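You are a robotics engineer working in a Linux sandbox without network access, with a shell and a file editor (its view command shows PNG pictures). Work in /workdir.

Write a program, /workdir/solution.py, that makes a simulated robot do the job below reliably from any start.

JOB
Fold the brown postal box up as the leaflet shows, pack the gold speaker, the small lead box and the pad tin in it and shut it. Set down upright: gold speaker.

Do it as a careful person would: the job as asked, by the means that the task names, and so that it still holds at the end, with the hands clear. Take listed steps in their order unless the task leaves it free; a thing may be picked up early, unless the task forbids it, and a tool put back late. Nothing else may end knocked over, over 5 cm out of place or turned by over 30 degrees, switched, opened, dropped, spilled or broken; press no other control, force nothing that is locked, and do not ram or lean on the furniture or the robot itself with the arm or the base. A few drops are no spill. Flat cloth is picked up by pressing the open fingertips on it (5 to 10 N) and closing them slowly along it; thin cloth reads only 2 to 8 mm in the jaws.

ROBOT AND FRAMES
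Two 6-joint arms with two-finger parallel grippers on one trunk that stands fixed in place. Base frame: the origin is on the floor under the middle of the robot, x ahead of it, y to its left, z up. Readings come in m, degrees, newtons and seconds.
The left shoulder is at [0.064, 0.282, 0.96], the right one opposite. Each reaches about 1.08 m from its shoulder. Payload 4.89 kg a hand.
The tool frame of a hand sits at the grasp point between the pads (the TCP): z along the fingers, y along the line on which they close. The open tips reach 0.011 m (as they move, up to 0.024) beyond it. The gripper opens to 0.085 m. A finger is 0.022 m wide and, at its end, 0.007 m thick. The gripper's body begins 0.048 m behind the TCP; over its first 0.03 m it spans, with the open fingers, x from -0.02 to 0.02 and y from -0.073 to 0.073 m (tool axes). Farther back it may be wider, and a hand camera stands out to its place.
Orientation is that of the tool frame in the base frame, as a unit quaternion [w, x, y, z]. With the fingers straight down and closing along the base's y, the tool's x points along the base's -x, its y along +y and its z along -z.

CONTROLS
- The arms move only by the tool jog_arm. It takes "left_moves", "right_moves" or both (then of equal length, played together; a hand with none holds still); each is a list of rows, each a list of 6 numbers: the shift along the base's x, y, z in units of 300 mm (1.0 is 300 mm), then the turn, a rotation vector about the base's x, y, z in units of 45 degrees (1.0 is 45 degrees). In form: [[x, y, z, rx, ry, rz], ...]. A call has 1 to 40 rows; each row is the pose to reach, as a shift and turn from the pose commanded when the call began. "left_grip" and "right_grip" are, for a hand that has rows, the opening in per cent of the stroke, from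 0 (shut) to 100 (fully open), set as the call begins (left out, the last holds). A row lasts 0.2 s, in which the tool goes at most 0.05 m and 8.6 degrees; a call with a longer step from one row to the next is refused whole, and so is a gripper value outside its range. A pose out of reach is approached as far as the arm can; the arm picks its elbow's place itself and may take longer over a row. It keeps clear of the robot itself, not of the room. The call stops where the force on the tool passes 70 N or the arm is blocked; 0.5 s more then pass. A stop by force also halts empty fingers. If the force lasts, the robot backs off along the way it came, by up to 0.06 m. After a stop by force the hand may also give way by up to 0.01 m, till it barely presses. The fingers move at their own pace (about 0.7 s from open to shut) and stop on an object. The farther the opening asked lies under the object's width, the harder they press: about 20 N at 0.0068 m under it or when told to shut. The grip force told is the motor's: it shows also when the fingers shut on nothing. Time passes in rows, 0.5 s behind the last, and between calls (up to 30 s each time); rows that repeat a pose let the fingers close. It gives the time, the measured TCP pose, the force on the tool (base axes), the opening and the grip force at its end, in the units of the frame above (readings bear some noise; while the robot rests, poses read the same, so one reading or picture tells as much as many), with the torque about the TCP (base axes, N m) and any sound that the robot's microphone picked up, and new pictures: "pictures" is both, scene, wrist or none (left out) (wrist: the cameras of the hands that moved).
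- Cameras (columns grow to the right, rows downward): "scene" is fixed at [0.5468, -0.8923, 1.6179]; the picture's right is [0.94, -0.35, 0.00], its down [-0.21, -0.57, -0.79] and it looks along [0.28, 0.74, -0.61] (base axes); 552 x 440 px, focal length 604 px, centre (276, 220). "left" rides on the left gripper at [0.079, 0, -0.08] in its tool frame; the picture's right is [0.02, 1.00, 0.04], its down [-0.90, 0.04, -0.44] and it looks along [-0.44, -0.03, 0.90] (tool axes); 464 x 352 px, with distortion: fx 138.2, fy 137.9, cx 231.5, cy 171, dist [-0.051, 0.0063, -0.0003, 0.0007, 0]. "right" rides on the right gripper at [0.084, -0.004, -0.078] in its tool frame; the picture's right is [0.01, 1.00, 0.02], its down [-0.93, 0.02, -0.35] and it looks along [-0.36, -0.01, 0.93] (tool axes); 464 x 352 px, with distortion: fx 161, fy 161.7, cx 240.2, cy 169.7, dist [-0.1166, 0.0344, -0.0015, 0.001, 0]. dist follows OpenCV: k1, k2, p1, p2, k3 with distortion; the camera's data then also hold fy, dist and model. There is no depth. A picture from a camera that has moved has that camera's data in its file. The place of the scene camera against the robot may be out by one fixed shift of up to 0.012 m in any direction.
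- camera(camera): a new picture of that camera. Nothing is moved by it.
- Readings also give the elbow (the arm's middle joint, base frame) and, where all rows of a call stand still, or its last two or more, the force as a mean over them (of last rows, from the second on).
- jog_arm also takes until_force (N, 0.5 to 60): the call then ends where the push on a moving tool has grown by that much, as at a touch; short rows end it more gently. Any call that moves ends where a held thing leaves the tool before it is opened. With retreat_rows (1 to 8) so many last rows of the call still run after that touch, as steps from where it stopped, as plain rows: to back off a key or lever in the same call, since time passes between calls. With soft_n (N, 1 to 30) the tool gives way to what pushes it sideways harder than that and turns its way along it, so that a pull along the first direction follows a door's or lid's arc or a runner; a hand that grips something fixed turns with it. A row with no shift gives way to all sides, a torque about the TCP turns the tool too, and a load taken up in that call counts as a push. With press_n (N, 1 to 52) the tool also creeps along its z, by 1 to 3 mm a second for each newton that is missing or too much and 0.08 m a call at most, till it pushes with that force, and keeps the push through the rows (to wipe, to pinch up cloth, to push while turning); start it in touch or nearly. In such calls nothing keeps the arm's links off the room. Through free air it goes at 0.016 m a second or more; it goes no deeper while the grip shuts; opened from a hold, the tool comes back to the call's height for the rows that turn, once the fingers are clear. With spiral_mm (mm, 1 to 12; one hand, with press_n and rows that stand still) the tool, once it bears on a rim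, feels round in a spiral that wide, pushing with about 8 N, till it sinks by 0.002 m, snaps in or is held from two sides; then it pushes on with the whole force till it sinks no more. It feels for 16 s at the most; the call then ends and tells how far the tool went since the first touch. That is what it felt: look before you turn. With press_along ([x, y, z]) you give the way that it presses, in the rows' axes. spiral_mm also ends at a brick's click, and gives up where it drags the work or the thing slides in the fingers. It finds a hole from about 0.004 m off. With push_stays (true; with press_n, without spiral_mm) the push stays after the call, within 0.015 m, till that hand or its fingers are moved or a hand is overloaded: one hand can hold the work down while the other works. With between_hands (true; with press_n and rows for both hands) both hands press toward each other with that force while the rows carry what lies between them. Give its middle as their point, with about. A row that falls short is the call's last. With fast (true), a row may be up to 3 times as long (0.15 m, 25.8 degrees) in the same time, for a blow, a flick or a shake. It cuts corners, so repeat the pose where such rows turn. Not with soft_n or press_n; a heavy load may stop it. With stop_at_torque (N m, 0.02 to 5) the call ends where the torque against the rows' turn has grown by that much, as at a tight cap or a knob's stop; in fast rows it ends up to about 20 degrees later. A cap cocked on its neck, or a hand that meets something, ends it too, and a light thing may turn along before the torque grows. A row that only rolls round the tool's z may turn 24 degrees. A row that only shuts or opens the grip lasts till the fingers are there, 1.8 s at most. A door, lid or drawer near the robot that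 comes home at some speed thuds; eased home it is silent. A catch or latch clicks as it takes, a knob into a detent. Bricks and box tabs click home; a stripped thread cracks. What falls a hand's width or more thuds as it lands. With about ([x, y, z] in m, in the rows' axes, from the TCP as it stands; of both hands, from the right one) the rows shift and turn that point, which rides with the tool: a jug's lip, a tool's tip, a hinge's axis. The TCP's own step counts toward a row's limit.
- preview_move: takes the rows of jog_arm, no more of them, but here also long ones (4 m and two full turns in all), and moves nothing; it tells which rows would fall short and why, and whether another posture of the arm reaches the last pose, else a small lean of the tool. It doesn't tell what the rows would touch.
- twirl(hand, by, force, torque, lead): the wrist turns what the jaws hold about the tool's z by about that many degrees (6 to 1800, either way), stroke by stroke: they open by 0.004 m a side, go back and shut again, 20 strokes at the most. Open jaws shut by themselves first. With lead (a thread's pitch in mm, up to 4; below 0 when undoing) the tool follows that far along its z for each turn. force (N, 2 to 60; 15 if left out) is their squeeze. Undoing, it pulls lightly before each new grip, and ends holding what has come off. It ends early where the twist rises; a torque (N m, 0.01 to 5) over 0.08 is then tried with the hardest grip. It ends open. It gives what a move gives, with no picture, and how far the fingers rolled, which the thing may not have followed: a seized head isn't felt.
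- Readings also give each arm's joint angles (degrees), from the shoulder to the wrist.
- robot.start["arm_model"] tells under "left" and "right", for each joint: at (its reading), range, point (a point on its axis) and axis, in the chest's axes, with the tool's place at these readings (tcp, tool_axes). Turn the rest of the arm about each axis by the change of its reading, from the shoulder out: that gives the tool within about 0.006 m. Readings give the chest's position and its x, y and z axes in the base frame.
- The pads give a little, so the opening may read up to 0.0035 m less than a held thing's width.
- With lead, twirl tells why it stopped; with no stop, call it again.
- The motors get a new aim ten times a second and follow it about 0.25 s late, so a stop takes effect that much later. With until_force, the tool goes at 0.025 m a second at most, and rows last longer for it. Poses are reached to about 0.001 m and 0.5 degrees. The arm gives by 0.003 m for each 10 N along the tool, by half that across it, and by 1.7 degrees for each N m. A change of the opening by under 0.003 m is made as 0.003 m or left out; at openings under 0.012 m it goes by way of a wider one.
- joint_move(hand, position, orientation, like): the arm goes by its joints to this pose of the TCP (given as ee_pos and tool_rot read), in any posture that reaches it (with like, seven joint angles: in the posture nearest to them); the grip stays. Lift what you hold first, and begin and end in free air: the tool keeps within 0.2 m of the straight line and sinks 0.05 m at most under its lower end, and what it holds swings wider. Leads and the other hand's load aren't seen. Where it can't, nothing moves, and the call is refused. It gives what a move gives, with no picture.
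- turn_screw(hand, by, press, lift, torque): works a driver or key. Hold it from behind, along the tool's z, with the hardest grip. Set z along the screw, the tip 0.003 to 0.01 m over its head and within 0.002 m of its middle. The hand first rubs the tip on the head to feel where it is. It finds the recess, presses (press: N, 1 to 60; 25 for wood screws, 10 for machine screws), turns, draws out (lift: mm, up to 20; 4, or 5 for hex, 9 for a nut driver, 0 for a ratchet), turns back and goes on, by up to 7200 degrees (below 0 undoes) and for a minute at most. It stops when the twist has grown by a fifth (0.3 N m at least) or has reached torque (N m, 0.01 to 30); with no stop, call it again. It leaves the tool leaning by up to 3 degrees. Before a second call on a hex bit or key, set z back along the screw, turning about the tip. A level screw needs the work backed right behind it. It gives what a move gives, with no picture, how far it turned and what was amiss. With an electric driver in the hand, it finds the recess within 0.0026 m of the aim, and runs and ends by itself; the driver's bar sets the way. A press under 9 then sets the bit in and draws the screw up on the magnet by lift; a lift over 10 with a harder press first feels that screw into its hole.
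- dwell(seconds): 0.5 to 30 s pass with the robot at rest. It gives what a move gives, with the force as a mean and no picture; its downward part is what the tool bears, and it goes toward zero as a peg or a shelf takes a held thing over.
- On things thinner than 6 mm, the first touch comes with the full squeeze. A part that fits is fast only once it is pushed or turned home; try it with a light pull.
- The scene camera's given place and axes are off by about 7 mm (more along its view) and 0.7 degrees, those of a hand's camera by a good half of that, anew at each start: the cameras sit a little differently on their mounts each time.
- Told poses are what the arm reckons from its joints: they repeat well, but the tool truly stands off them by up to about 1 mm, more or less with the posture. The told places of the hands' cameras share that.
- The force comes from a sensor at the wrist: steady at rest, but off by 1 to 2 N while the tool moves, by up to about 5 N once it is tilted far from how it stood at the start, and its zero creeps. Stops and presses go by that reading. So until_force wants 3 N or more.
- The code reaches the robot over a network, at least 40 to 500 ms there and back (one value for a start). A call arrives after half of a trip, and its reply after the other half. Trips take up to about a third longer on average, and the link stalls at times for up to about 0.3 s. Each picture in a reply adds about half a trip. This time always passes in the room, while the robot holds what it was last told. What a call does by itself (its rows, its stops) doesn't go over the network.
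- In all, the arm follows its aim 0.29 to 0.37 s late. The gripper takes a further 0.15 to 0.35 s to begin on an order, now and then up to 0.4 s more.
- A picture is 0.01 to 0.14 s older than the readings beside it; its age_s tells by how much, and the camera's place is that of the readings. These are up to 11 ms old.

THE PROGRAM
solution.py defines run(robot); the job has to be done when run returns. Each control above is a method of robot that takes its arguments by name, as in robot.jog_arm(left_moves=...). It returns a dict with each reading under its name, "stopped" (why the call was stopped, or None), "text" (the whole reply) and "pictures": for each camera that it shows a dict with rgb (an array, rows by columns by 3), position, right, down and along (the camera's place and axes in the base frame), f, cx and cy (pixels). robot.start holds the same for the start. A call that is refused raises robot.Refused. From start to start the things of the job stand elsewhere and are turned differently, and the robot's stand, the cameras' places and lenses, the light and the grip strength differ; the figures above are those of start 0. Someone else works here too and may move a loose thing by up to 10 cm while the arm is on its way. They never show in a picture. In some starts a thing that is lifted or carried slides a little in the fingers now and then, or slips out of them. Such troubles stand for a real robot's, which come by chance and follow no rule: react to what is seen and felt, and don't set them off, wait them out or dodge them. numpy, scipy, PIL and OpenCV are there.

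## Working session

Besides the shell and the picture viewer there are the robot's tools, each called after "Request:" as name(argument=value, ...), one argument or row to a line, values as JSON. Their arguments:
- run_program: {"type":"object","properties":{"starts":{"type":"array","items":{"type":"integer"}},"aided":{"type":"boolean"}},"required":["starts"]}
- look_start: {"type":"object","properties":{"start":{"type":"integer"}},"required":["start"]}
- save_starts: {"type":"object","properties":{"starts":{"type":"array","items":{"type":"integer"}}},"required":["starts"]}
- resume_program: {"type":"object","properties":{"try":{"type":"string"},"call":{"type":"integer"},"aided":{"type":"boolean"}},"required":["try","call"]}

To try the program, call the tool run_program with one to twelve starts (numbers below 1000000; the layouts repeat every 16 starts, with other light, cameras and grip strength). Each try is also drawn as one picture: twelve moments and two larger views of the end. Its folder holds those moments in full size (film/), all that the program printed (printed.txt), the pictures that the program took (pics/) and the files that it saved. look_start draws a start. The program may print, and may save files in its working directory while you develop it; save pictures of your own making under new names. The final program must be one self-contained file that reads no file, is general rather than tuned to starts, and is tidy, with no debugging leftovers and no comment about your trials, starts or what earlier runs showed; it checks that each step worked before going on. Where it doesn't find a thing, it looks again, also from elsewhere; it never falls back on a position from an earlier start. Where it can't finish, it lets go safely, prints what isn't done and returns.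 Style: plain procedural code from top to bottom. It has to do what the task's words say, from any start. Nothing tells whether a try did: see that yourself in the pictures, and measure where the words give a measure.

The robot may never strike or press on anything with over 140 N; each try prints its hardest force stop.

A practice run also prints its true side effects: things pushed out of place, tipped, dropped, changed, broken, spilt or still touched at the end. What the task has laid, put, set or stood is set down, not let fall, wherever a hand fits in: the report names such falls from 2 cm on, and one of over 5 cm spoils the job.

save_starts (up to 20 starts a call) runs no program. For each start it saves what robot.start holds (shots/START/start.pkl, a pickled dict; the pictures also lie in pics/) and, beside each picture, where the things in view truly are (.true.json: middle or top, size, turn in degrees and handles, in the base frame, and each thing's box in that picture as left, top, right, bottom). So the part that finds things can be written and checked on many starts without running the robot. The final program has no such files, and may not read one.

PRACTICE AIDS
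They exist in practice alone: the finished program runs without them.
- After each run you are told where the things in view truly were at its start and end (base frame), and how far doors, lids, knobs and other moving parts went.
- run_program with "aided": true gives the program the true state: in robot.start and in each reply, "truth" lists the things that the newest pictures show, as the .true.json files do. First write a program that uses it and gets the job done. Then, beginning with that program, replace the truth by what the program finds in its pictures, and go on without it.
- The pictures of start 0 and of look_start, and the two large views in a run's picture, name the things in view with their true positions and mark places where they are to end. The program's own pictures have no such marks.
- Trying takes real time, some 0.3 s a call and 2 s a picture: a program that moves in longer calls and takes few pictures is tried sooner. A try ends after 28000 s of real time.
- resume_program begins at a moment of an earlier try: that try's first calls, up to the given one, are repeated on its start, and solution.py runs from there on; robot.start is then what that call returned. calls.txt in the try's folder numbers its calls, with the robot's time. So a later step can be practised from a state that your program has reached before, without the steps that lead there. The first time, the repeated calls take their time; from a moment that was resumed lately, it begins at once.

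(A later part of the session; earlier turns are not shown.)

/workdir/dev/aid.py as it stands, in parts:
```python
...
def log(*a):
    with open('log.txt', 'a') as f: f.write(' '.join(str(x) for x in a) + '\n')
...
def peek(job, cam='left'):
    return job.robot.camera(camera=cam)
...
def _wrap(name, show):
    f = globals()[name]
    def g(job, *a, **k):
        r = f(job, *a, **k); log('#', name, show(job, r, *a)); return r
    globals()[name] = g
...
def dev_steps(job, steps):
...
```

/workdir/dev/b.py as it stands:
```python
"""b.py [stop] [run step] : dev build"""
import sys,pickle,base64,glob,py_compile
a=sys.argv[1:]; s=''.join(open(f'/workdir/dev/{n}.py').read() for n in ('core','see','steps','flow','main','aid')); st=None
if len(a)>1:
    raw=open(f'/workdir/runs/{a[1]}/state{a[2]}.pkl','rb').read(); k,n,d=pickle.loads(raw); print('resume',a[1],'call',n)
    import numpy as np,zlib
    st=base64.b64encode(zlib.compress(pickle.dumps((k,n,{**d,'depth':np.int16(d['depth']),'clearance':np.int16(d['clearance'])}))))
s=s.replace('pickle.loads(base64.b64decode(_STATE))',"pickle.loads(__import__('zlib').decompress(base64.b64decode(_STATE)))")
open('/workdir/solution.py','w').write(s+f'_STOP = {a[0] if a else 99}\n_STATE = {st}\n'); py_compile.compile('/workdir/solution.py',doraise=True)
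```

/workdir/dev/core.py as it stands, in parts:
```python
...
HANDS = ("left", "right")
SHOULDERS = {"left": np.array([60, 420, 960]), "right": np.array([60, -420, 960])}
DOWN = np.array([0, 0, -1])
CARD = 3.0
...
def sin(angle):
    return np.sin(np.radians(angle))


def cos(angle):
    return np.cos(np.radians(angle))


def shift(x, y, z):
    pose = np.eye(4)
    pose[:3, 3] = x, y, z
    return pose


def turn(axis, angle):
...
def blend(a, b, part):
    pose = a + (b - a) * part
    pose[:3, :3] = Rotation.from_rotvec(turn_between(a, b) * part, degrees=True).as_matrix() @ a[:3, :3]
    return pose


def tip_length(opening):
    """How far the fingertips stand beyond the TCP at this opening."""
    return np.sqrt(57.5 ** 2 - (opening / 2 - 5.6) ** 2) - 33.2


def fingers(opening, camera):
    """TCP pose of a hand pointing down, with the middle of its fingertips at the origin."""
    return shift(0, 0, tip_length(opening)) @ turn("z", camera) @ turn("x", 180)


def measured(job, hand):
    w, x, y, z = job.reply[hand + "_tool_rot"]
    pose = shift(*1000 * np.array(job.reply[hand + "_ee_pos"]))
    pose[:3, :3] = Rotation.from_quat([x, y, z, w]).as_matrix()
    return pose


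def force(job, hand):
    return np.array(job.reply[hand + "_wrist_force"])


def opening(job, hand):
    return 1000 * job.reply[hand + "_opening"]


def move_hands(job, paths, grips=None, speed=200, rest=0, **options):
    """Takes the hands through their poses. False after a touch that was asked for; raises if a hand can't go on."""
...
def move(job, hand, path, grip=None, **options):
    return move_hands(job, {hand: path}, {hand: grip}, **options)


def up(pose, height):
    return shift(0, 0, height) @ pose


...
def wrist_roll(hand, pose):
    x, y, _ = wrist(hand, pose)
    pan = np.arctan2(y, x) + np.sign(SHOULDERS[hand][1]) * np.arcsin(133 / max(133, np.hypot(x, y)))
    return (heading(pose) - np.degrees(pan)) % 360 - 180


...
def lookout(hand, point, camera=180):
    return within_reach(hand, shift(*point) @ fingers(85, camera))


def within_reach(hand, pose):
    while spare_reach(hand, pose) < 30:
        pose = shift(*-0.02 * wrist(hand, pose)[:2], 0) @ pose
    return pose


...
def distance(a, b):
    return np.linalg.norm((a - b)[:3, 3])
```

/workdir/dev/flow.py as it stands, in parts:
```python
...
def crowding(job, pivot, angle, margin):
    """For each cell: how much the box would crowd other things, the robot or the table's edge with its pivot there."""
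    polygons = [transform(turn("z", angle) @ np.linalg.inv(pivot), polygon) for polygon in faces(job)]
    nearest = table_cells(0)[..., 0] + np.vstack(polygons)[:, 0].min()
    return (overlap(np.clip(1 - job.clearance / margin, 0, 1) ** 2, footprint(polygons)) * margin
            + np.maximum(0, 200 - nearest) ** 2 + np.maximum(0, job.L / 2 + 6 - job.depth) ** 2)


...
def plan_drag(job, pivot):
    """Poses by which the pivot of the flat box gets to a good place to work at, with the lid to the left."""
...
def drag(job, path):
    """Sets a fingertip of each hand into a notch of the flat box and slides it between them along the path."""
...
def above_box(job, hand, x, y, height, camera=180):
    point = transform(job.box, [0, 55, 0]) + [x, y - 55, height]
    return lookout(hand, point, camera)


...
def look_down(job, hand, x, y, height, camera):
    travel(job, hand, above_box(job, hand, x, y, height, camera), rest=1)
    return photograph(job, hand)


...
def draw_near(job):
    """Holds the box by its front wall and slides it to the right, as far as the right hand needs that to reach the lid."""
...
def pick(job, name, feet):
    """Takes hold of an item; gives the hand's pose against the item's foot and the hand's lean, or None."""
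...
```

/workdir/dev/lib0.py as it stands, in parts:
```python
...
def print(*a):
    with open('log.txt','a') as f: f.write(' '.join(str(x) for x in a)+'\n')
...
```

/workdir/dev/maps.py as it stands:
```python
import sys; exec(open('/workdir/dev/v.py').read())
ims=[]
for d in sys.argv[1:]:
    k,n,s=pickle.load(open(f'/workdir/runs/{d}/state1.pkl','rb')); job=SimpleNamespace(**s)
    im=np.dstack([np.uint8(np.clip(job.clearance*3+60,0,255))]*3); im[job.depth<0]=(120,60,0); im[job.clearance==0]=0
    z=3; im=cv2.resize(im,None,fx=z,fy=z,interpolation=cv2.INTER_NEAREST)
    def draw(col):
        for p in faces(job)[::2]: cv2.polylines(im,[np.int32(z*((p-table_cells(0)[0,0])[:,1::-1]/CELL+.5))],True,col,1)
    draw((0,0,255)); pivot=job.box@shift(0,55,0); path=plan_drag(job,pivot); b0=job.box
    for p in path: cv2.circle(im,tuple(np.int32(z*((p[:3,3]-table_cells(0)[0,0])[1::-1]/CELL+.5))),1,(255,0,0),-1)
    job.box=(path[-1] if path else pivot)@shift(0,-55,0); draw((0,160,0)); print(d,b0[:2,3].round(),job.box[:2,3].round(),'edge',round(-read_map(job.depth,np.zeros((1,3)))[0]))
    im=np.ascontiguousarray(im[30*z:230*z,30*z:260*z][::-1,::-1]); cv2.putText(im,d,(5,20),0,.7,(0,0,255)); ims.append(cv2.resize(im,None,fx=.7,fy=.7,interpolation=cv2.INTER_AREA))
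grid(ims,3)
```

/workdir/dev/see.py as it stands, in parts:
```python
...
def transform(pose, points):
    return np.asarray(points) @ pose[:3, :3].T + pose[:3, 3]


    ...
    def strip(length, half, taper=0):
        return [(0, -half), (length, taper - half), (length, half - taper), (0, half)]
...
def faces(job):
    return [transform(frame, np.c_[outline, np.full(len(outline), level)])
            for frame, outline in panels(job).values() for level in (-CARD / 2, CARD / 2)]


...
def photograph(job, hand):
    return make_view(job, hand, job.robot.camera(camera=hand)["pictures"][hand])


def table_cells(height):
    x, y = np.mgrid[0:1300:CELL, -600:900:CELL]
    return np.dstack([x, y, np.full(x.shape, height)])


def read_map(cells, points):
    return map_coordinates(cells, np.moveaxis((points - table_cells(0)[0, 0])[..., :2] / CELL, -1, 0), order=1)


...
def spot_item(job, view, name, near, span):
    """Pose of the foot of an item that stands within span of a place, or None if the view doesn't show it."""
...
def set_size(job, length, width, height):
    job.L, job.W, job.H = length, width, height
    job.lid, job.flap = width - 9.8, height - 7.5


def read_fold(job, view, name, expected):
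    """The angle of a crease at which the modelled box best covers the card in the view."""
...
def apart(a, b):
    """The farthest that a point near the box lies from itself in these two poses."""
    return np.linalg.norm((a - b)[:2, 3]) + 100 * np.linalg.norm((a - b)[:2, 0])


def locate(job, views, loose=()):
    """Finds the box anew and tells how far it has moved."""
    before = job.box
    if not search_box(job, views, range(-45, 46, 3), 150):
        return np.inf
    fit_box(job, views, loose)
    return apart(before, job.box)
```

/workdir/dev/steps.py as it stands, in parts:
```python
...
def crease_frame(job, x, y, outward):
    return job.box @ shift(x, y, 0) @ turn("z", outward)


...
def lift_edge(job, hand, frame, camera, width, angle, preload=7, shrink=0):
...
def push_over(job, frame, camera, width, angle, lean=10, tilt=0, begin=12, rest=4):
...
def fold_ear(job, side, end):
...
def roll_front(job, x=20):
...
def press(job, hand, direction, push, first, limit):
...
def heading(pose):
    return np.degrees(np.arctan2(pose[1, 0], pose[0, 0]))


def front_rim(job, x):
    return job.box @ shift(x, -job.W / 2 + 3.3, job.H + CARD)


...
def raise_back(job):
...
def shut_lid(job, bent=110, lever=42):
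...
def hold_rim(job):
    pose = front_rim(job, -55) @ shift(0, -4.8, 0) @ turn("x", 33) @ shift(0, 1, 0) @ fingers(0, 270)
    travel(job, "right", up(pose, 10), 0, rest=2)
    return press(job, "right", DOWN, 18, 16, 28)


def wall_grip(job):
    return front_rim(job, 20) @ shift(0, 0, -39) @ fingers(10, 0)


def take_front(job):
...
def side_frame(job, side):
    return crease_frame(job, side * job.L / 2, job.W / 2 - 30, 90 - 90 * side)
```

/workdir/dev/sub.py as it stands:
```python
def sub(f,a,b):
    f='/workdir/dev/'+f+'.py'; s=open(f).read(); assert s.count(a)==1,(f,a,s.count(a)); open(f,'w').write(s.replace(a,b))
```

```bash
cd /workdir/dev && python3 - <<'E'
from sub import sub
sub('core','and not job.load:','and job.picked_at is None:')
sub('see','''    found = {"floor": (job.box @ shift(0, 0, CARD / 2), np.array(strip(L, W / 2)) - [L / 2, 0])}''',
'''    floor = job.box @ shift(0, W / 2, CARD / 2) @ turn("x", -job.folds.get("tipped", 0)) @ shift(0, -W / 2, 0)
    found = {"floor": (floor, np.array(strip(L, W / 2)) - [L / 2, 0])}''')
sub('see','''    _, job.edge_angle, edge = max(lines)
    job.depth = cells @ [cos(job.edge_angle), sin(job.edge_angle), 0] - edge''','''    _, angle, edge = max(lines)
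    job.depth = cells @ [cos(angle), sin(angle), 0] - edge''')
sub('steps','''    start = shift(*8 * frame[:3, 0]) @ pose(12, 0, 3, 40, 58)
    move(job, "right", [up(start, 90)], 58, rest=2)
''','''    start = shift(*6 * frame[:3, 0]) @ pose(13, 0, 3, H - 16, 0)
    move(job, "right", [up(start, 90)], 0, rest=4)
''')
sub('steps','''    move(job, "right", [start] + [pose(*k, 42, 58) for k in keys], speed=70)
''','''    move(job, "right", [start] + [pose(*key, 42, 0) for key in keys[1:5]], speed=70)
    move(job, "right", [pose(*keys[4], 42, 58)], 58, speed=40, rest=1)
    move(job, "right", [pose(*key, 42, 58) for key in keys[5:]], speed=70)
''')
sub('flow','''    polygons = [transform(turn("z", angle) @ np.linalg.inv(pivot), polygon) for polygon in faces(job)]
''','''    polygons = [transform(turn("z", angle) @ np.linalg.inv(pivot), polygon) for polygon in faces(job) + extra]
''')
sub('flow','def crowding(job, pivot, angle, margin):','def crowding(job, pivot, angle, margin, extra):')
sub('flow','crowding(job, pivot, angle, 25)','crowding(job, pivot, angle, 25, [])')
sub('flow','max(0, roll - 162)','max(0, roll - 150)')
sub('flow','''        for lean in 0, 8, 16, 24:
''','''        if wall_room(job, foot[:3, 3]) > 0:
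            room = min(room, 25 + wall_room(job, corners).min())
        for lean in 0, 8, 16, 24:
''')
E
cd .. && python3 dev/ed.py dev/see.py <<'E'
def in_place(job, views):
    """Tells whether the views show the box where it is thought to be."""
    before, folds = job.box, dict(job.folds)
    moved = locate(job, views, list(folds))
    job.box, job.folds = before, folds
    return moved < 9
E
python3 dev/ed.py dev/steps.py <<'E'
def route(job, hand, pose, height):
    """A way to the pose over this height above the table, on which the wrist rolls the way that it can."""
    start, goal = (up(p, max(0, job.box[2, 3] + height + tip_length(0) - p[2, 3])) for p in (job.aim[hand], pose))
    roll = wrist_roll(hand, goal) - wrist_roll(hand, start)
    return [start, blend(start @ turn("z", -roll / 2), goal @ turn("z", roll / 2), 0.5), goal, pose]


def travel(job, hand, pose, grip=None, height=110, rest=0):
    start, *way = route(job, hand, pose, height)
    if distance(job.aim[hand], start) > 1:
        move(job, hand, [start], rest=1)
        if distance(job.aim[hand], measured(job, hand)) > 2.5:
            job.aim[hand] = measured(job, hand)
    move(job, hand, way, grip, rest=rest)


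def hold_down(job, hand, y, lean, raised=0):
    """Presses the box to the table with shut fingers that lean out of the other hand's way."""
    side = 1 if hand == "right" else -1
    pose = job.box @ shift(0, y, CARD) @ turn("x", side * lean) @ shift(0, side * 5, 0) @ fingers(0, 180)
    if distance(measured(job, hand), pose) < 12 and force(job, hand)[2] > 15:
        return True
    radius = y - job.W / 2
    arc = [shift(*job.box[:3, 1] * radius * (cos(a) - 1)) @ up(pose, 6 + radius * sin(a)) for a in np.linspace(raised, 0, 1 + raised // 6)]
    travel(job, hand, arc[0], 0, height=180 if raised else 110)
    move(job, hand, arc, speed=50, rest=1)
    free = force(job, hand)
    pressed = press(job, hand, DOWN, 30, 17, 32)
    move(job, hand, [shift(*(force(job, hand) - free)[:2] / 2.2, 0) @ job.aim[hand]])
    return pressed


def seat_tabs(job):
    """Presses the rolled wall's tabs into their slots: first with the wall pinched, to line them up, then with it loose."""
    pose = front_rim(job, 22 - job.L / 2) @ shift(0, 1, 0) @ turn("z", -35) @ turn("y", -32) @ shift(5, 0, 0) @ fingers(0, 90)
    pinch = up(wall_grip(job), min(0, (measured(job, "right") - wall_grip(job))[2, 3]))
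    travel(job, "left", up(pose, 12), 0)
    for _ in range(3):
        move(job, "right", [pinch], 0, rest=4)
        press(job, "left", DOWN, 50, 20, 42)
        move(job, "right", [pinch], 14, rest=4)
        move(job, "left", [up(job.aim["left"], (force(job, "left")[2] - 60) / 3)], speed=30, rest=3)
        move(job, "left", [up(pose, 12)], speed=60, rest=1)
        peek(job, "right")
        if "click" in job.sounds:
            return True
    return False
E
python3 dev/ed.py dev/flow.py <<'E'
def awkwardness(job, pivot):
    """For each cell: how bad a place to work at it is for the pivot of the box."""
    x, y, _ = np.moveaxis(table_cells(0) - (np.linalg.inv(job.box) @ pivot)[:3, 3], -1, 0)
    hand = transform(job.box, [[a, b - job.W / 2 - 2 * job.H, 0] for a, b in ((-15, 0), (15, 0), (15, -50), (-15, -50))])
    too_near = np.maximum(0, 380 + job.L / 2 + job.H - x)
    too_far = np.maximum(0, np.hypot(x + 20 - SHOULDERS["right"][0], y - job.W / 2 - SHOULDERS["right"][1]) - 900)
    return crowding(job, pivot, 0, 50, [hand]) + np.hypot(x - 555, y - 140) + too_near ** 2 / 2 + 2 * too_far ** 2


def stand_back(job):
    """Takes both hands up clear of the box, and gives their views of it."""
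    ways = {hand: route(job, hand, above_box(job, hand, 30, y, 170), 110) for hand, y in zip(HANDS, (180, -100))}
    move_hands(job, {hand: ways[hand][:1] for hand in HANDS}, speed=120)
    move_hands(job, {hand: ways[hand][1:] for hand in HANDS}, dict.fromkeys(HANDS, 85), rest=1)
    return [photograph(job, hand) for hand in HANDS]


def lay_ready(job):
    """Brings the flat box to where both hands can work on it."""
    for _ in range(6):
        path = plan_drag(job, job.box @ shift(0, 55, 0))
        askew = abs(heading(job.box))
        if askew < 3 and apart(path[0], path[-1]) < 15:
            return True
        drag(job, [pose for pose in path if abs(heading(pose)) >= askew * (1 - 1 / (1 + askew // 90))])
        if locate(job, stand_back(job)) == np.inf:
            break
    return False


def fold_panel(job, name, frame, camera, width, angle, lean=10, tilt=0):
    """Overbends a panel to this angle, and looks whether it stays up when let go."""
    expected = 0.55 * angle - 10
    for _ in range(3):
        now = job.folds.get(name, 0)
        if now > expected - 20:
            break
        if now < 12:
            lift_edge(job, "left", frame, camera, width, 55)
        push_over(job, frame, camera, width, angle, lean, tilt, begin=max(12, now - 25), rest=10 if angle > 150 else 4)
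        read_fold(job, look_down(job, "left", 0, (np.linalg.inv(job.box) @ frame)[1, 3] - 10, 160, 90), name, expected)
    return job.folds[name] > expected - 20


def raise_sides(job):
    if not (hold_down(job, "right", 20 - job.W / 2, 32) and in_place(job, [photograph(job, "left")])):
        return False
    for side in -1, 1:
        if not fold_panel(job, ("side", side), side_frame(job, side), 90 * side, job.H, 166):
            return False
        job.folds["ear", side, 1] = job.folds["ear", side, -1] = -35
    return True


def turn_ears_in(job):
    for end, y, lean in (1, 20 - job.W / 2, 32), (-1, 12 - job.W / 2 - 2 * job.H, 25):
        sides = [side for side in (end, -end) if job.folds["ear", side, end] < 45]
        if (sides or end < 0) and not hold_down(job, "right", y, lean):
            return False
        if end < 0 and not in_place(job, [look_down(job, "left", 0, 60, 160, 180)]):
            return False
        for side in sides:
            if not (fold_ear(job, side, end) or fold_ear(job, side, end)):
                return False
            job.folds["ear", side, end] = 81
    for side in 1, -1:
        push_over(job, side_frame(job, side), 90 * side, job.H, 95, begin=55)
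        job.folds["side", side] = 85
    job.sounds = ""
    return True


def lock_front(job):
    if "click" not in job.sounds:
        if not hold_down(job, "left", job.W / 2 - 15, 38):
            return False
        if locate(job, [look_down(job, "right", 0, -110, 150, 0)], list(job.folds)) > 12:
            return False
        rolled = roll_front(job)
        peek(job)
        if not (rolled and seat_tabs(job)):
            return False
    job.folds.update(front=90, top=90, inner=90)
    return True


def crease_back(job):
    if distance(job.aim["right"], wall_grip(job)) > 25 and not take_front(job):
        return False
    draw_near(job)
    job.folds["flap"] = 16
    return raise_back(job) and read_fold(job, look_down(job, "left", 0, 400, 140, 270), "back", 30) > 12


def fold_lid_edges(job):
    travel(job, "left", above_box(job, "left", 0, 400, 140, 270))
    move(job, "right", [job.aim["right"]], 40, rest=4)
    job.folds.update(back=34, tipped=34)
    if not (hold_down(job, "right", job.W / 2 + job.H + 20, 25, raised=60) and in_place(job, [photograph(job, "left")])):
        return False
    for side in -1, 1:
        frame = crease_frame(job, side * (job.L / 2 - 5), job.W / 2 + job.H + 0.67 * job.lid, 90 - 90 * side)
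        if not fold_panel(job, ("wing", side), frame, 90 * side, job.flap, 180, 6, -14 * side):
            return False
    return fold_panel(job, "flap", crease_frame(job, -45, job.W / 2 + job.H + job.lid, 90), 90, job.flap, 103, 30)


def wall_room(job, points):
    """How far points lie inside the walls of the box."""
    return np.min([job.L / 2, job.W / 2 - 6] - np.abs(transform(np.linalg.inv(job.box), points)[..., :2]), axis=-1)


def place(job, name, hold, lean):
    """Carries the item in the right hand to its place in the box, sets it down and looks whether it stands there."""
    x, y = {"gold speaker": (job.L / 2 - 44, -3), "small lead box": (44 - job.L / 2, 0), "pad tin": (0, job.W / 2 - 42)}[name]
    slot = shift(x, y, CARD) @ turn("z", 0 if lean and x >= 0 else 180) @ hold
    job.picked_at = job.aim["right"]
    for _ in range(3):
        travel(job, "right", up(job.box @ slot, job.H + 20), height=job.H + 25 + ITEMS[name].hold, rest=1)
        views = [photograph(job, hand) for hand in HANDS]
        if in_place(job, views):
            break
        locate(job, views, ["back"])
    if not set_down(job, job.box @ slot):
        return False
    target = transform(job.box, [x, y, 0])
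    for aside in (-40, 0), (-5, 0), (-30, 30):
        move(job, "right", [within_reach("right", up(job.box @ slot, job.H + 40) @ shift(*aside, 0))], 85, rest=2)
        foot = spot_item(job, photograph(job, "right"), name, target, 70)
        if foot is not None:
            return np.linalg.norm(foot[:2, 3] - target[:2]) < 12
    return False


def holding(job): DELETE


def set_down(job, pose):
    """Lowers the item in the right hand till it bears, and lets go of it unless it meets something far above the pose."""
    if opening(job, "right") > 15 and move(job, "right", [up(pose, 8)], until_force=6):
        press(job, "right", DOWN, 3.5, 7, 18)
    if opening(job, "right") < 15 or measured(job, "right")[2, 3] > pose[2, 3] + 22:
        return False
    job.picked_at = None
    move(job, "right", [up(job.aim["right"], 1)], opening(job, "right") + 8, rest=4)
    move(job, "right", [up(pose, job.H + 15)], speed=100)
    return True


def stand_box(job):
    """Lowers the box, which tips while its lid is held down, back onto its floor."""
    travel(job, "left", above_box(job, "left", 0, 290, 260), 85)
    take_front(job)
    view = look_down(job, "right", 60, 0, 170, 180)
    job.folds.update(back=32, lid=5, tipped=0)
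    loose = ["back", "lid", "flap"] + [(name, side) for name in ("wing", "side") for side in (-1, 1)]
    return locate(job, [photograph(job, "left"), view], loose) < 15


def pack(job, name):
    travel(job, "left", above_box(job, "left", 0, 290, 260))
    feet = find_items(job, name)
    grip = feet and pick(job, name, feet)
    return bool(grip) and place(job, name, *grip)


def find_items(job, name):
    """Looks over the table for an item; gives the feet of all items seen with it."""
    edge = -read_map(job.depth, np.zeros((1, 3)))[0]
    for x, y in [(edge + depth, y) for depth in (220, 360, 100) for y in (-150, -330, 30, 200)]:
        travel(job, "right", lookout("right", [x + 30, min(y, job.box[1, 3]), job.box[2, 3] + 190]), 85, rest=1)
        view = photograph(job, "right")
        feet = {other: spot_item(job, view, other, [x, y], 230) for other in ITEMS}
        if feet[name] is not None:
            return {other: foot for other, foot in feet.items() if foot is not None}
    return {}


def close_box(job):
    if not (hold_rim(job) and in_place(job, [look_down(job, "left", 0, 290, 260, 180)])):
        return False
    shut_lid(job)
    job.folds.update(back=88, lid=92, flap=88)
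    views = stand_back(job)
    if read_fold(job, views[0], "lid", 92) > 84 and read_fold(job, views[0], "back", 88) > 70:
        return True
    job.folds.update(back=45, lid=45, flap=55)
    return False


def let_go(job):
    """Puts back an item that is still in the hand, frees the fingers and finds the box again."""
    if job.picked_at is not None and opening(job, "right") > 15 and job.reply["right_grip_force"] > 2:
        travel(job, "right", up(job.picked_at, 40), height=120)
        set_down(job, job.picked_at)
    job.picked_at = None
    move_hands(job, {hand: [measured(job, hand)] for hand in HANDS},
               {hand: opening(job, hand) + 15 for hand in HANDS if opening(job, hand) > 1.5}, speed=40, rest=4)
    locate(job, stand_back(job), list(job.folds))
E
cat > dev/main.py <<'E'


def attempt(job, action, *details):
    try:
        return action(job, *details)
    except (RuntimeError, job.robot.Refused) as trouble:
        print("A move was cut short:", trouble)
        return False


def run(robot):
    job = SimpleNamespace(robot=robot, reply=robot.start, sounds="", folds={}, white={}, picked_at=None,
                          box=shift(580, 170, 750), mount=dict.fromkeys(HANDS, np.zeros(6)))
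    job.aim = {hand: measured(job, hand) for hand in HANDS}
    set_size(job, 200, 130, 61)
    steps = [("find the flat box", find_blank), ("lay it ready", lay_ready), ("raise the sides", raise_sides),
             ("turn the ears in", turn_ears_in), ("roll and lock the front wall", lock_front),
             ("raise the back wall", crease_back), ("fold the lid's wings and flap", fold_lid_edges),
             ("stand the box on its floor", stand_box), *(("pack the " + name, pack, name) for name in ITEMS),
             ("shut the lid", close_box)]
    steps = dev_steps(job, steps)
    for number, (_, *step) in enumerate(steps):
        for _ in range(4):
            if attempt(job, *step):
                break
            attempt(job, let_go)
        else:
            print("Not done:", ", ".join(name for name, *_ in steps[number:]))
            return
E
python3 - <<'E'
import sys; sys.path.insert(0,'dev')
from sub import sub
sub('aid','''    def wrapped(k, name, f):
        def g(job):
            log('==', k, name, 'call', job.robot.n)
            pickle.dump((k, job.robot.n, {a: b for a, b in vars(job).items() if a not in ('robot', 'reply')}), open(f'state{k}.pkl', 'wb'))
            if k >= _STOP: return False
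            return f(job)
        return name, g
    return [wrapped(k, *s) for k, s in enumerate(steps + [('end', lambda job: True)])][first:]''','''    seen = set()
    def wrapped(k, name, f, *a):
        def g(job):
            log('==', k, name, 'call', job.robot.n, 'AGAIN' * (k in seen))
            if k not in seen: pickle.dump((k, job.robot.n, {a: b for a, b in vars(job).items() if a not in ('robot', 'reply')}), open(f'state{k}.pkl', 'wb'))
            seen.add(k)
            return k >= _STOP or f(job, *a)
        return name, g
    return [wrapped(k, *s) for k, s in enumerate(steps)][first:_STOP + 1]''')
sub('aid',"_wrap('read_fold'","_wrap('locate', lambda job, r, *a: f'{r:.0f}')\n_wrap('read_fold'")
sub('l',".replace('spot_item','I')",".replace('spot_item','I').replace('locate ','d').replace('gold speaker','G').replace('small lead box','B').replace('pad tin','T')")
E
cp runs/040_start16/state1.pkl /tmp/x.pkl; python3 dev/maps.py 040_start{21,22,28,31,16,9,29,19,20,26,27,23} 039_start{17,24} 038_start{2,14}; python3 dev/maps.py 040_start{21,28,31,16,9} 039_start24 >/dev/null; python3 dev/b.py
```

```text
040_start21 [449. 294.] [520. 305.] edge 250
040_start22 [483. 228.] [575. 240.] edge 270
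040_start28 [416. 247.] [535. 335.] edge 270
040_start31 [505. 265.] [540. 345.] edge 325
040_start16 [802. 245.] [730. 230.] edge 660
040_start9 [786. 164.] [720. 165.] edge 630
040_start29 [472. 124.] [550. 170.] edge 260
040_start19 [505. 142.] [560. 170.] edge 260
040_start20 [503. 137.] [580. 220.] edge 285
040_start26 [640. 178.] [535. 255.] edge 430
040_start27 [487. 158.] [570. 180.] edge 235
040_start23 [566. 204.] [605. 185.] edge 300
039_start17 [487.  56.] [550. 165.] edge 260
039_start24 [690. 122.] [640. 155.] edge 550
038_start2 [532. 162.] [560. 200.] edge 315
038_start14 [379. 193.] [540. 220.] edge 200
```

View /workdir/tmp/a.png

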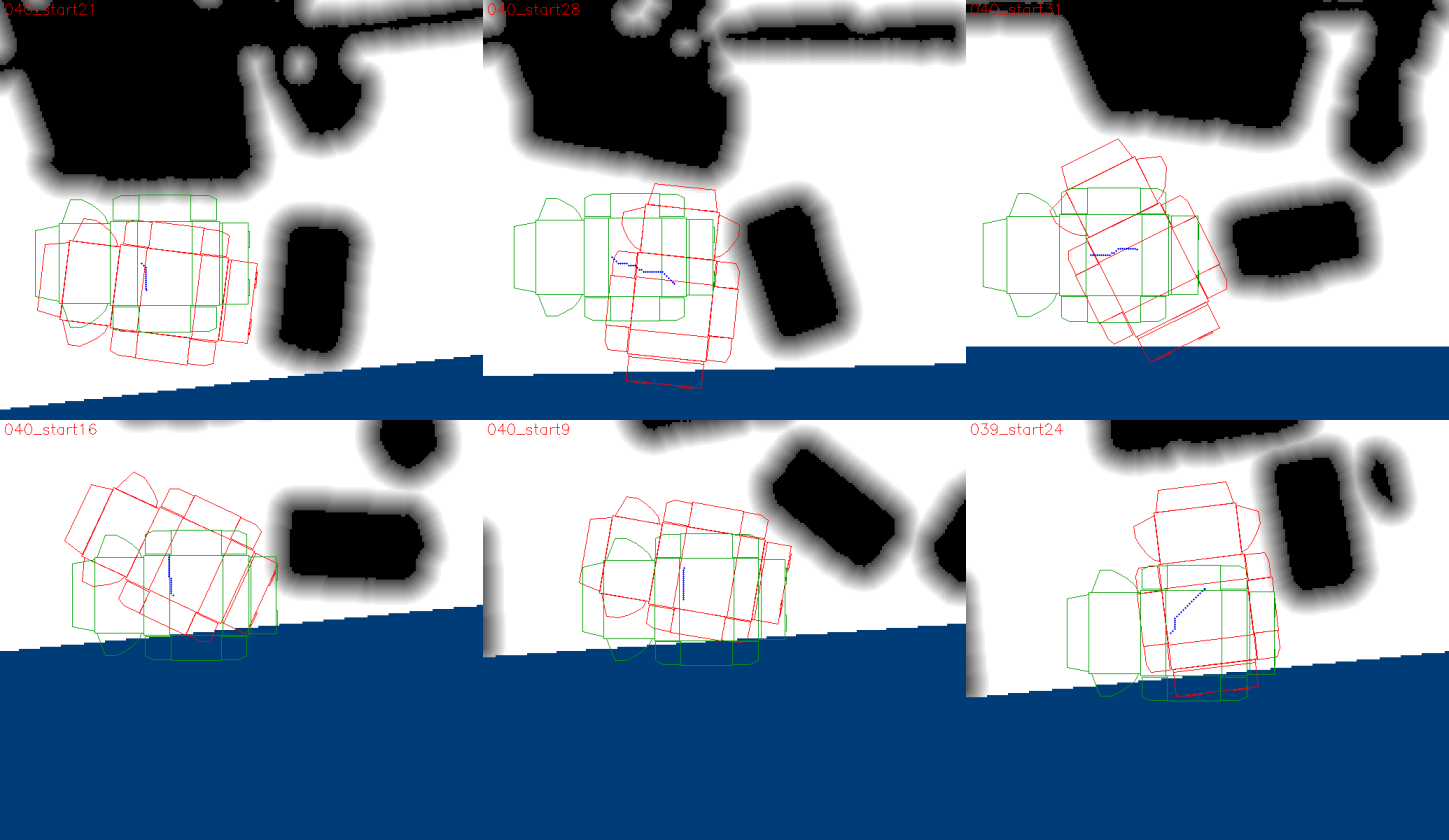

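```bash
cd /workdir && wc -l dev/*.py solution.py && cat dev/b.py dev/main.py dev/aid.py
```

```text
    73 dev/aid.py
    43 dev/arm.py
     9 dev/b.py
   169 dev/core.py
   114 dev/core_v1.py
    24 dev/e1.py
    10 dev/e2.py
     3 dev/e3.py
    15 dev/e4.py
     8 dev/ed.py
   358 dev/flow.py
    22 dev/l.py
    67 dev/lib0.py
    13 dev/m.py
    29 dev/main.py
    13 dev/maps.py
    16 dev/p.py
   304 dev/see.py
   261 dev/see_v1.py
   173 dev/sim.py
   248 dev/steps.py
   244 dev/steps_v1.py
   244 dev/steps_v2.py
     2 dev/sub.py
    47 dev/t.py
    30 dev/v.py
    21 dev/vis.py
  1183 solution.py
  3743 total
"""b.py [stop] [run step] : dev build"""
import sys,pickle,base64,glob,py_compile
a=sys.argv[1:]; s=''.join(open(f'/workdir/dev/{n}.py').read() for n in ('core','see','steps','flow','main','aid')); st=None
if len(a)>1:
    raw=open(f'/workdir/runs/{a[1]}/state{a[2]}.pkl','rb').read(); k,n,d=pickle.loads(raw); print('resume',a[1],'call',n)
    import numpy as np,zlib
    st=base64.b64encode(zlib.compress(pickle.dumps((k,n,{**d,'depth':np.int16(d['depth']),'clearance':np.int16(d['clearance'])}))))
s=s.replace('pickle.loads(base64.b64decode(_STATE))',"pickle.loads(__import__('zlib').decompress(base64.b64decode(_STATE)))")
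open('/workdir/solution.py','w').write(s+f'_STOP = {a[0] if a else 99}\n_STATE = {st}\n'); py_compile.compile('/workdir/solution.py',doraise=True)


def attempt(job, action, *details):
    try:
        return action(job, *details)
    except (RuntimeError, job.robot.Refused) as trouble:
        print("A move was cut short:", trouble)
        return False


def run(robot):
    job = SimpleNamespace(robot=robot, reply=robot.start, sounds="", folds={}, white={}, picked_at=None,
                          box=shift(580, 170, 750), mount=dict.fromkeys(HANDS, np.zeros(6)))
    job.aim = {hand: measured(job, hand) for hand in HANDS}
    set_size(job, 200, 130, 61)
    steps = [("find the flat box", find_blank), ("lay it ready", lay_ready), ("raise the sides", raise_sides),
             ("turn the ears in", turn_ears_in), ("roll and lock the front wall", lock_front),
             ("raise the back wall", crease_back), ("fold the lid's wings and flap", fold_lid_edges),
             ("stand the box on its floor", stand_box), *(("pack the " + name, pack, name) for name in ITEMS),
             ("shut the lid", close_box)]
    steps = dev_steps(job, steps)
    for number, (_, *step) in enumerate(steps):
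        for _ in range(4):
            if attempt(job, *step):
                break
            attempt(job, let_go)
        else:
            print("Not done:", ", ".join(name for name, *_ in steps[number:]))
            return


# ---- dev harness ----
import sys as _sys
_H = [61, 63, 59.5, 58.5, 64.5, 63.5, 59.5, 62.5, 60, 58.5, 59, 58, 59.5, 61, 59, 63.5]
_SHORT = {'front wall': 'f', 'wall top': 't', 'inner wall': 'i', 'back wall': 'b', 'lid': 'l', 'left side': 'ns', 'right side': 'rs', 'left front ear': 'nfe', 'left back ear': 'nbe',
          'right front ear': 'rfe', 'right back ear': 'rbe', 'left lid wing': 'nw', 'right lid wing': 'rw'}
def log(*a):
    with open('log.txt', 'a') as f: f.write(' '.join(str(x) for x in a) + '\n')
class Spy:
    def __init__(s, robot):
        s.r = robot; s.start = robot.start; s.Refused = robot.Refused; s.n = 0; s.T = {}; s.note(robot.start); s.job = None
    def note(s, r):
        t = r.get('truth') or []
        d = {x['name'].replace('brown postal box', '').strip() or 'box': x for x in t}
        s.T.update(d); return d
    def __getattr__(s, name):
        def call(**k):
            f = _sys._getframe(1); names = []
            while f and f.f_code.co_name != 'run': names.append(f.f_code.co_name); f = f.f_back
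            names = [n for n in names if n not in ('move', 'move_hands')]
            try: r = getattr(s.r, name)(**k)
            except s.Refused as e:
                log('REFUSED', name, names[:2], e); raise
            s.n += 1; out = [s.n, (names or ['run'])[0], r.get('time_s')]
            if name != 'camera' and 'left_ee_pos' in r:
                for h in HANDS:
                    F = np.round(r[h + '_wrist_force']).astype(int).tolist()
                    if h + '_moves' in k or np.abs(F).max() > 2:
                        e = 1000 * np.array(r[h + '_ee_pos']) - s.job.aim[h][:3, 3] if s.job else np.zeros(3)
                        out += [h[0].upper() if h + '_moves' in k else h[0], str(F).replace(' ', '') if np.abs(F).max() > 1 else '', 'e' + str(np.round(e).astype(int).tolist()).replace(' ', '') if np.abs(e).max() > 1.5 and h + '_moves' in k else '', f"o{r[h + '_opening'] * 1000:.1f}" + (f"g{r[h + '_grip_force']:.0f}" if r[h + '_grip_force'] > 1 and r[h + '_opening'] > .001 else '') if h + '_grip' in k else '']
                out += [l[:160] for l in r['text'].split('\n') if l.strip() and not l.startswith(('left_', 'right_', 'chest', 'time_s', 'left joints', 'right joints', 'stops so far'))]
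            if r.get('pictures'):
                d = s.note(r); b = d.get('box')
                if b: out += ['box', _err(s.job), b['tilt']]
                out += [f"{_SHORT.get(n, n)}{v['now']:.0f}" for n, v in d.items() if abs(v.get('now', 0)) > 1.5]
            log(*[o for o in out if o != '']); return r
        return call
def peek(job, cam='left'):
    return job.robot.camera(camera=cam)
def _err(job):
    b = job.robot.T.get('box')
    if not b or not hasattr(job, 'box'): return '[]'
    return '[%.0f,%.0f,%.0f,%.1f]' % (*(job.box[:3, 3] + [0, 0, 1.5] - 1000 * np.array(b['centre'])), heading(job.box) - b['yaw'])
def _wrap(name, show):
    f = globals()[name]
    def g(job, *a, **k):
        r = f(job, *a, **k); log('#', name, show(job, r, *a)); return r
    globals()[name] = g
def _item(job, r, view, name, *a):
    t = job.robot.T.get(name)
    if r is None or t is None: return f'{name} {r if r is None else r[:3, 3].round()}'
    return f"{name} {(r[:2, 3] - 1000 * np.array(t['centre'][:2])).round()} {(heading(r) - t['yaw'] + 180) % 360 - 180:.0f}"
_wrap('fit_box', lambda job, r, *a: f'{r} {_err(job)} ' + (f'{job.L:.1f} {job.W:.1f} {job.H:.1f}' if len(a[0]) > 3 else ','.join('%.0f' % job.folds[v] for v in (a[1] if len(a) > 1 else []))))
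_wrap('search_box', lambda job, r, *a: f'{job.score:.2f}')
_wrap('locate', lambda job, r, *a: f'{r:.0f}')
_wrap('read_fold', lambda job, r, *a: f'{a[1]} {r}')
_wrap('spot_item', _item)
def dev_steps(job, steps):
    import pickle, base64
    job.robot = Spy(job.robot); job.robot.job = job; first = 0
    if _STATE:
        first, job.robot.n, state = pickle.loads(base64.b64decode(_STATE)); vars(job).update(state)
        if 'left_ee_pos' not in job.reply: job.reply = job.robot.dwell(seconds=.5)
    seen = set()
    def wrapped(k, name, f, *a):
        def g(job):
            log('==', k, name, 'call', job.robot.n, 'AGAIN' * (k in seen))
            if k not in seen: pickle.dump((k, job.robot.n, {a: b for a, b in vars(job).items() if a not in ('robot', 'reply')}), open(f'state{k}.pkl', 'wb'))
            seen.add(k)
            return k >= _STOP or f(job, *a)
        return name, g
    return [wrapped(k, *s) for k, s in enumerate(steps)][first:_STOP + 1]
```

```bash
cd /workdir && cat dev/core.py
```

```text
import re
from types import SimpleNamespace

import cv2
import numpy as np
from scipy.ndimage import gaussian_filter1d, grey_erosion, map_coordinates
from scipy.spatial.transform import Rotation

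HANDS = ("left", "right")
SHOULDERS = {"left": np.array([60, 420, 960]), "right": np.array([60, -420, 960])}
DOWN = np.array([0, 0, -1])
CARD = 3.0
CELL = 5
ITEMS = {"gold speaker": SimpleNamespace(round=True, frail=False, widths=(48, 48), height=50, hold=26),
         "small lead box": SimpleNamespace(round=False, frail=True, widths=(36, 46), height=30, hold=15),
         "pad tin": SimpleNamespace(round=True, frail=False, widths=(42, 42), height=24, hold=10)}


def sin(angle):
    return np.sin(np.radians(angle))


def cos(angle):
    return np.cos(np.radians(angle))


def shift(x, y, z):
    pose = np.eye(4)
    pose[:3, 3] = x, y, z
    return pose


def turn(axis, angle):
    pose = np.eye(4)
    i, j = {"x": (1, 2), "y": (2, 0), "z": (0, 1)}[axis]
    pose[i, i] = pose[j, j] = cos(angle)
    pose[j, i] = sin(angle)
    pose[i, j] = -sin(angle)
    return pose


def turn_between(a, b):
    return Rotation.from_matrix(b[:3, :3] @ a[:3, :3].T).as_rotvec(degrees=True)


def blend(a, b, part):
    pose = a + (b - a) * part
    pose[:3, :3] = Rotation.from_rotvec(turn_between(a, b) * part, degrees=True).as_matrix() @ a[:3, :3]
    return pose


def tip_length(opening):
    """How far the fingertips stand beyond the TCP at this opening."""
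    return np.sqrt(57.5 ** 2 - (opening / 2 - 5.6) ** 2) - 33.2


def fingers(opening, camera):
    """TCP pose of a hand pointing down, with the middle of its fingertips at the origin."""
    return shift(0, 0, tip_length(opening)) @ turn("z", camera) @ turn("x", 180)


def measured(job, hand):
    w, x, y, z = job.reply[hand + "_tool_rot"]
    pose = shift(*1000 * np.array(job.reply[hand + "_ee_pos"]))
    pose[:3, :3] = Rotation.from_quat([x, y, z, w]).as_matrix()
    return pose


def force(job, hand):
    return np.array(job.reply[hand + "_wrist_force"])


def opening(job, hand):
    return 1000 * job.reply[hand + "_opening"]


def move_hands(job, paths, grips=None, speed=200, rest=0, **options):
    """Takes the hands through their poses. False after a touch that was asked for; raises if a hand can't go on."""
    rows = {hand: [job.aim[hand]] for hand in paths}
    for goals in zip(*paths.values()):
        starts = [rows[hand][-1] for hand in paths]
        count = 1 + int(max(max(distance(a, b) / (0.2 * speed), np.linalg.norm(turn_between(a, b)) / 8.4)
                            for a, b in zip(starts, goals)))
        for hand, a, b in zip(paths, starts, goals):
            rows[hand] += [blend(a, b, (k + 1) / count) for k in range(count)]
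    rows = {hand: poses[1:] + poses[-1:] * rest for hand, poses in rows.items()}
    repeats = 3
    while any(rows.values()):
        reply = jog(job, {hand: poses[:40] for hand, poses in rows.items()}, grips or {}, options)
        row = re.search(r"(stopped in|out of reach.*?) row (\d+).*", reply["text"])
        done = int(row[2]) if row else 40
        if "held thing left" in reply["text"] and job.picked_at is None:
            repeats -= 1
            done -= repeats > 0
        elif reply["stopped"] and "as was asked" in reply["text"]:
            return False
        elif reply["stopped"] or row and any(distance(job.aim[hand], rows[hand][done - 1]) > 12 for hand in rows):
            raise RuntimeError(row[0] if row else reply["stopped"])
        else:
            grips = None
        rows = {hand: poses[done:] for hand, poses in rows.items()}
    return True


def move(job, hand, path, grip=None, **options):
    return move_hands(job, {hand: path}, {hand: grip}, **options)


def up(pose, height):
    return shift(0, 0, height) @ pose


def wrist(hand, pose):
    return transform(pose, [0, 0, -242]) - SHOULDERS[hand]


def spare_reach(hand, pose):
    x, y, z = wrist(hand, pose)
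    return 820 - np.hypot(np.hypot(x, y) - 105, z)


def body_room(hand, pose):
    return np.hypot(*wrist(hand, pose)[:2]) - 288


def wrist_roll(hand, pose):
    x, y, _ = wrist(hand, pose)
    pan = np.arctan2(y, x) + np.sign(SHOULDERS[hand][1]) * np.arcsin(133 / max(133, np.hypot(x, y)))
    return (heading(pose) - np.degrees(pan)) % 360 - 180


def leaning(hand, point, lean):
    """A frame at the point whose upright leans toward the hand's shoulder."""
    x, y, _ = point - SHOULDERS[hand]
    away = turn("z", np.degrees(np.arctan2(y, x)))
    return shift(*point) @ away @ turn("y", -lean) @ away.T


def lookout(hand, point, camera=180):
    return within_reach(hand, shift(*point) @ fingers(85, camera))


def within_reach(hand, pose):
    while spare_reach(hand, pose) < 30:
        pose = shift(*-0.02 * wrist(hand, pose)[:2], 0) @ pose
    return pose


def jog(job, rows, grips, options):
    """One call of jog_arm. A stop takes the push off a resting hand, so that push is restored."""
    call = dict(options)
    for hand, poses in rows.items():
        start, job.aim[hand] = job.aim[hand], poses[-1]
        call[hand + "_moves"] = [np.r_[(p - start)[:3, 3] / 300, turn_between(start, p) / 45].tolist() for p in poses]
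        if grips.get(hand) is not None:
            call[hand + "_grip"] = min(100.0, grips[hand] / 0.85)
    reply = job.reply = job.robot.jog_arm(**call)
    job.sounds += "".join(re.findall("heard:.*", reply["text"]))
    if reply["stopped"] or "out of reach" in reply["text"]:
        wanted = dict(job.aim)
        job.aim.update({hand: measured(job, hand) for hand in (HANDS if reply["stopped"] else rows)})
        for hand in set(HANDS) - set(rows):
            if "held thing left" in reply["text"] and distance(wanted[hand], job.aim[hand]) > 2:
                move(job, hand, [wanted[hand]], speed=40)
    return reply


def distance(a, b):
    return np.linalg.norm((a - b)[:3, 3])
```

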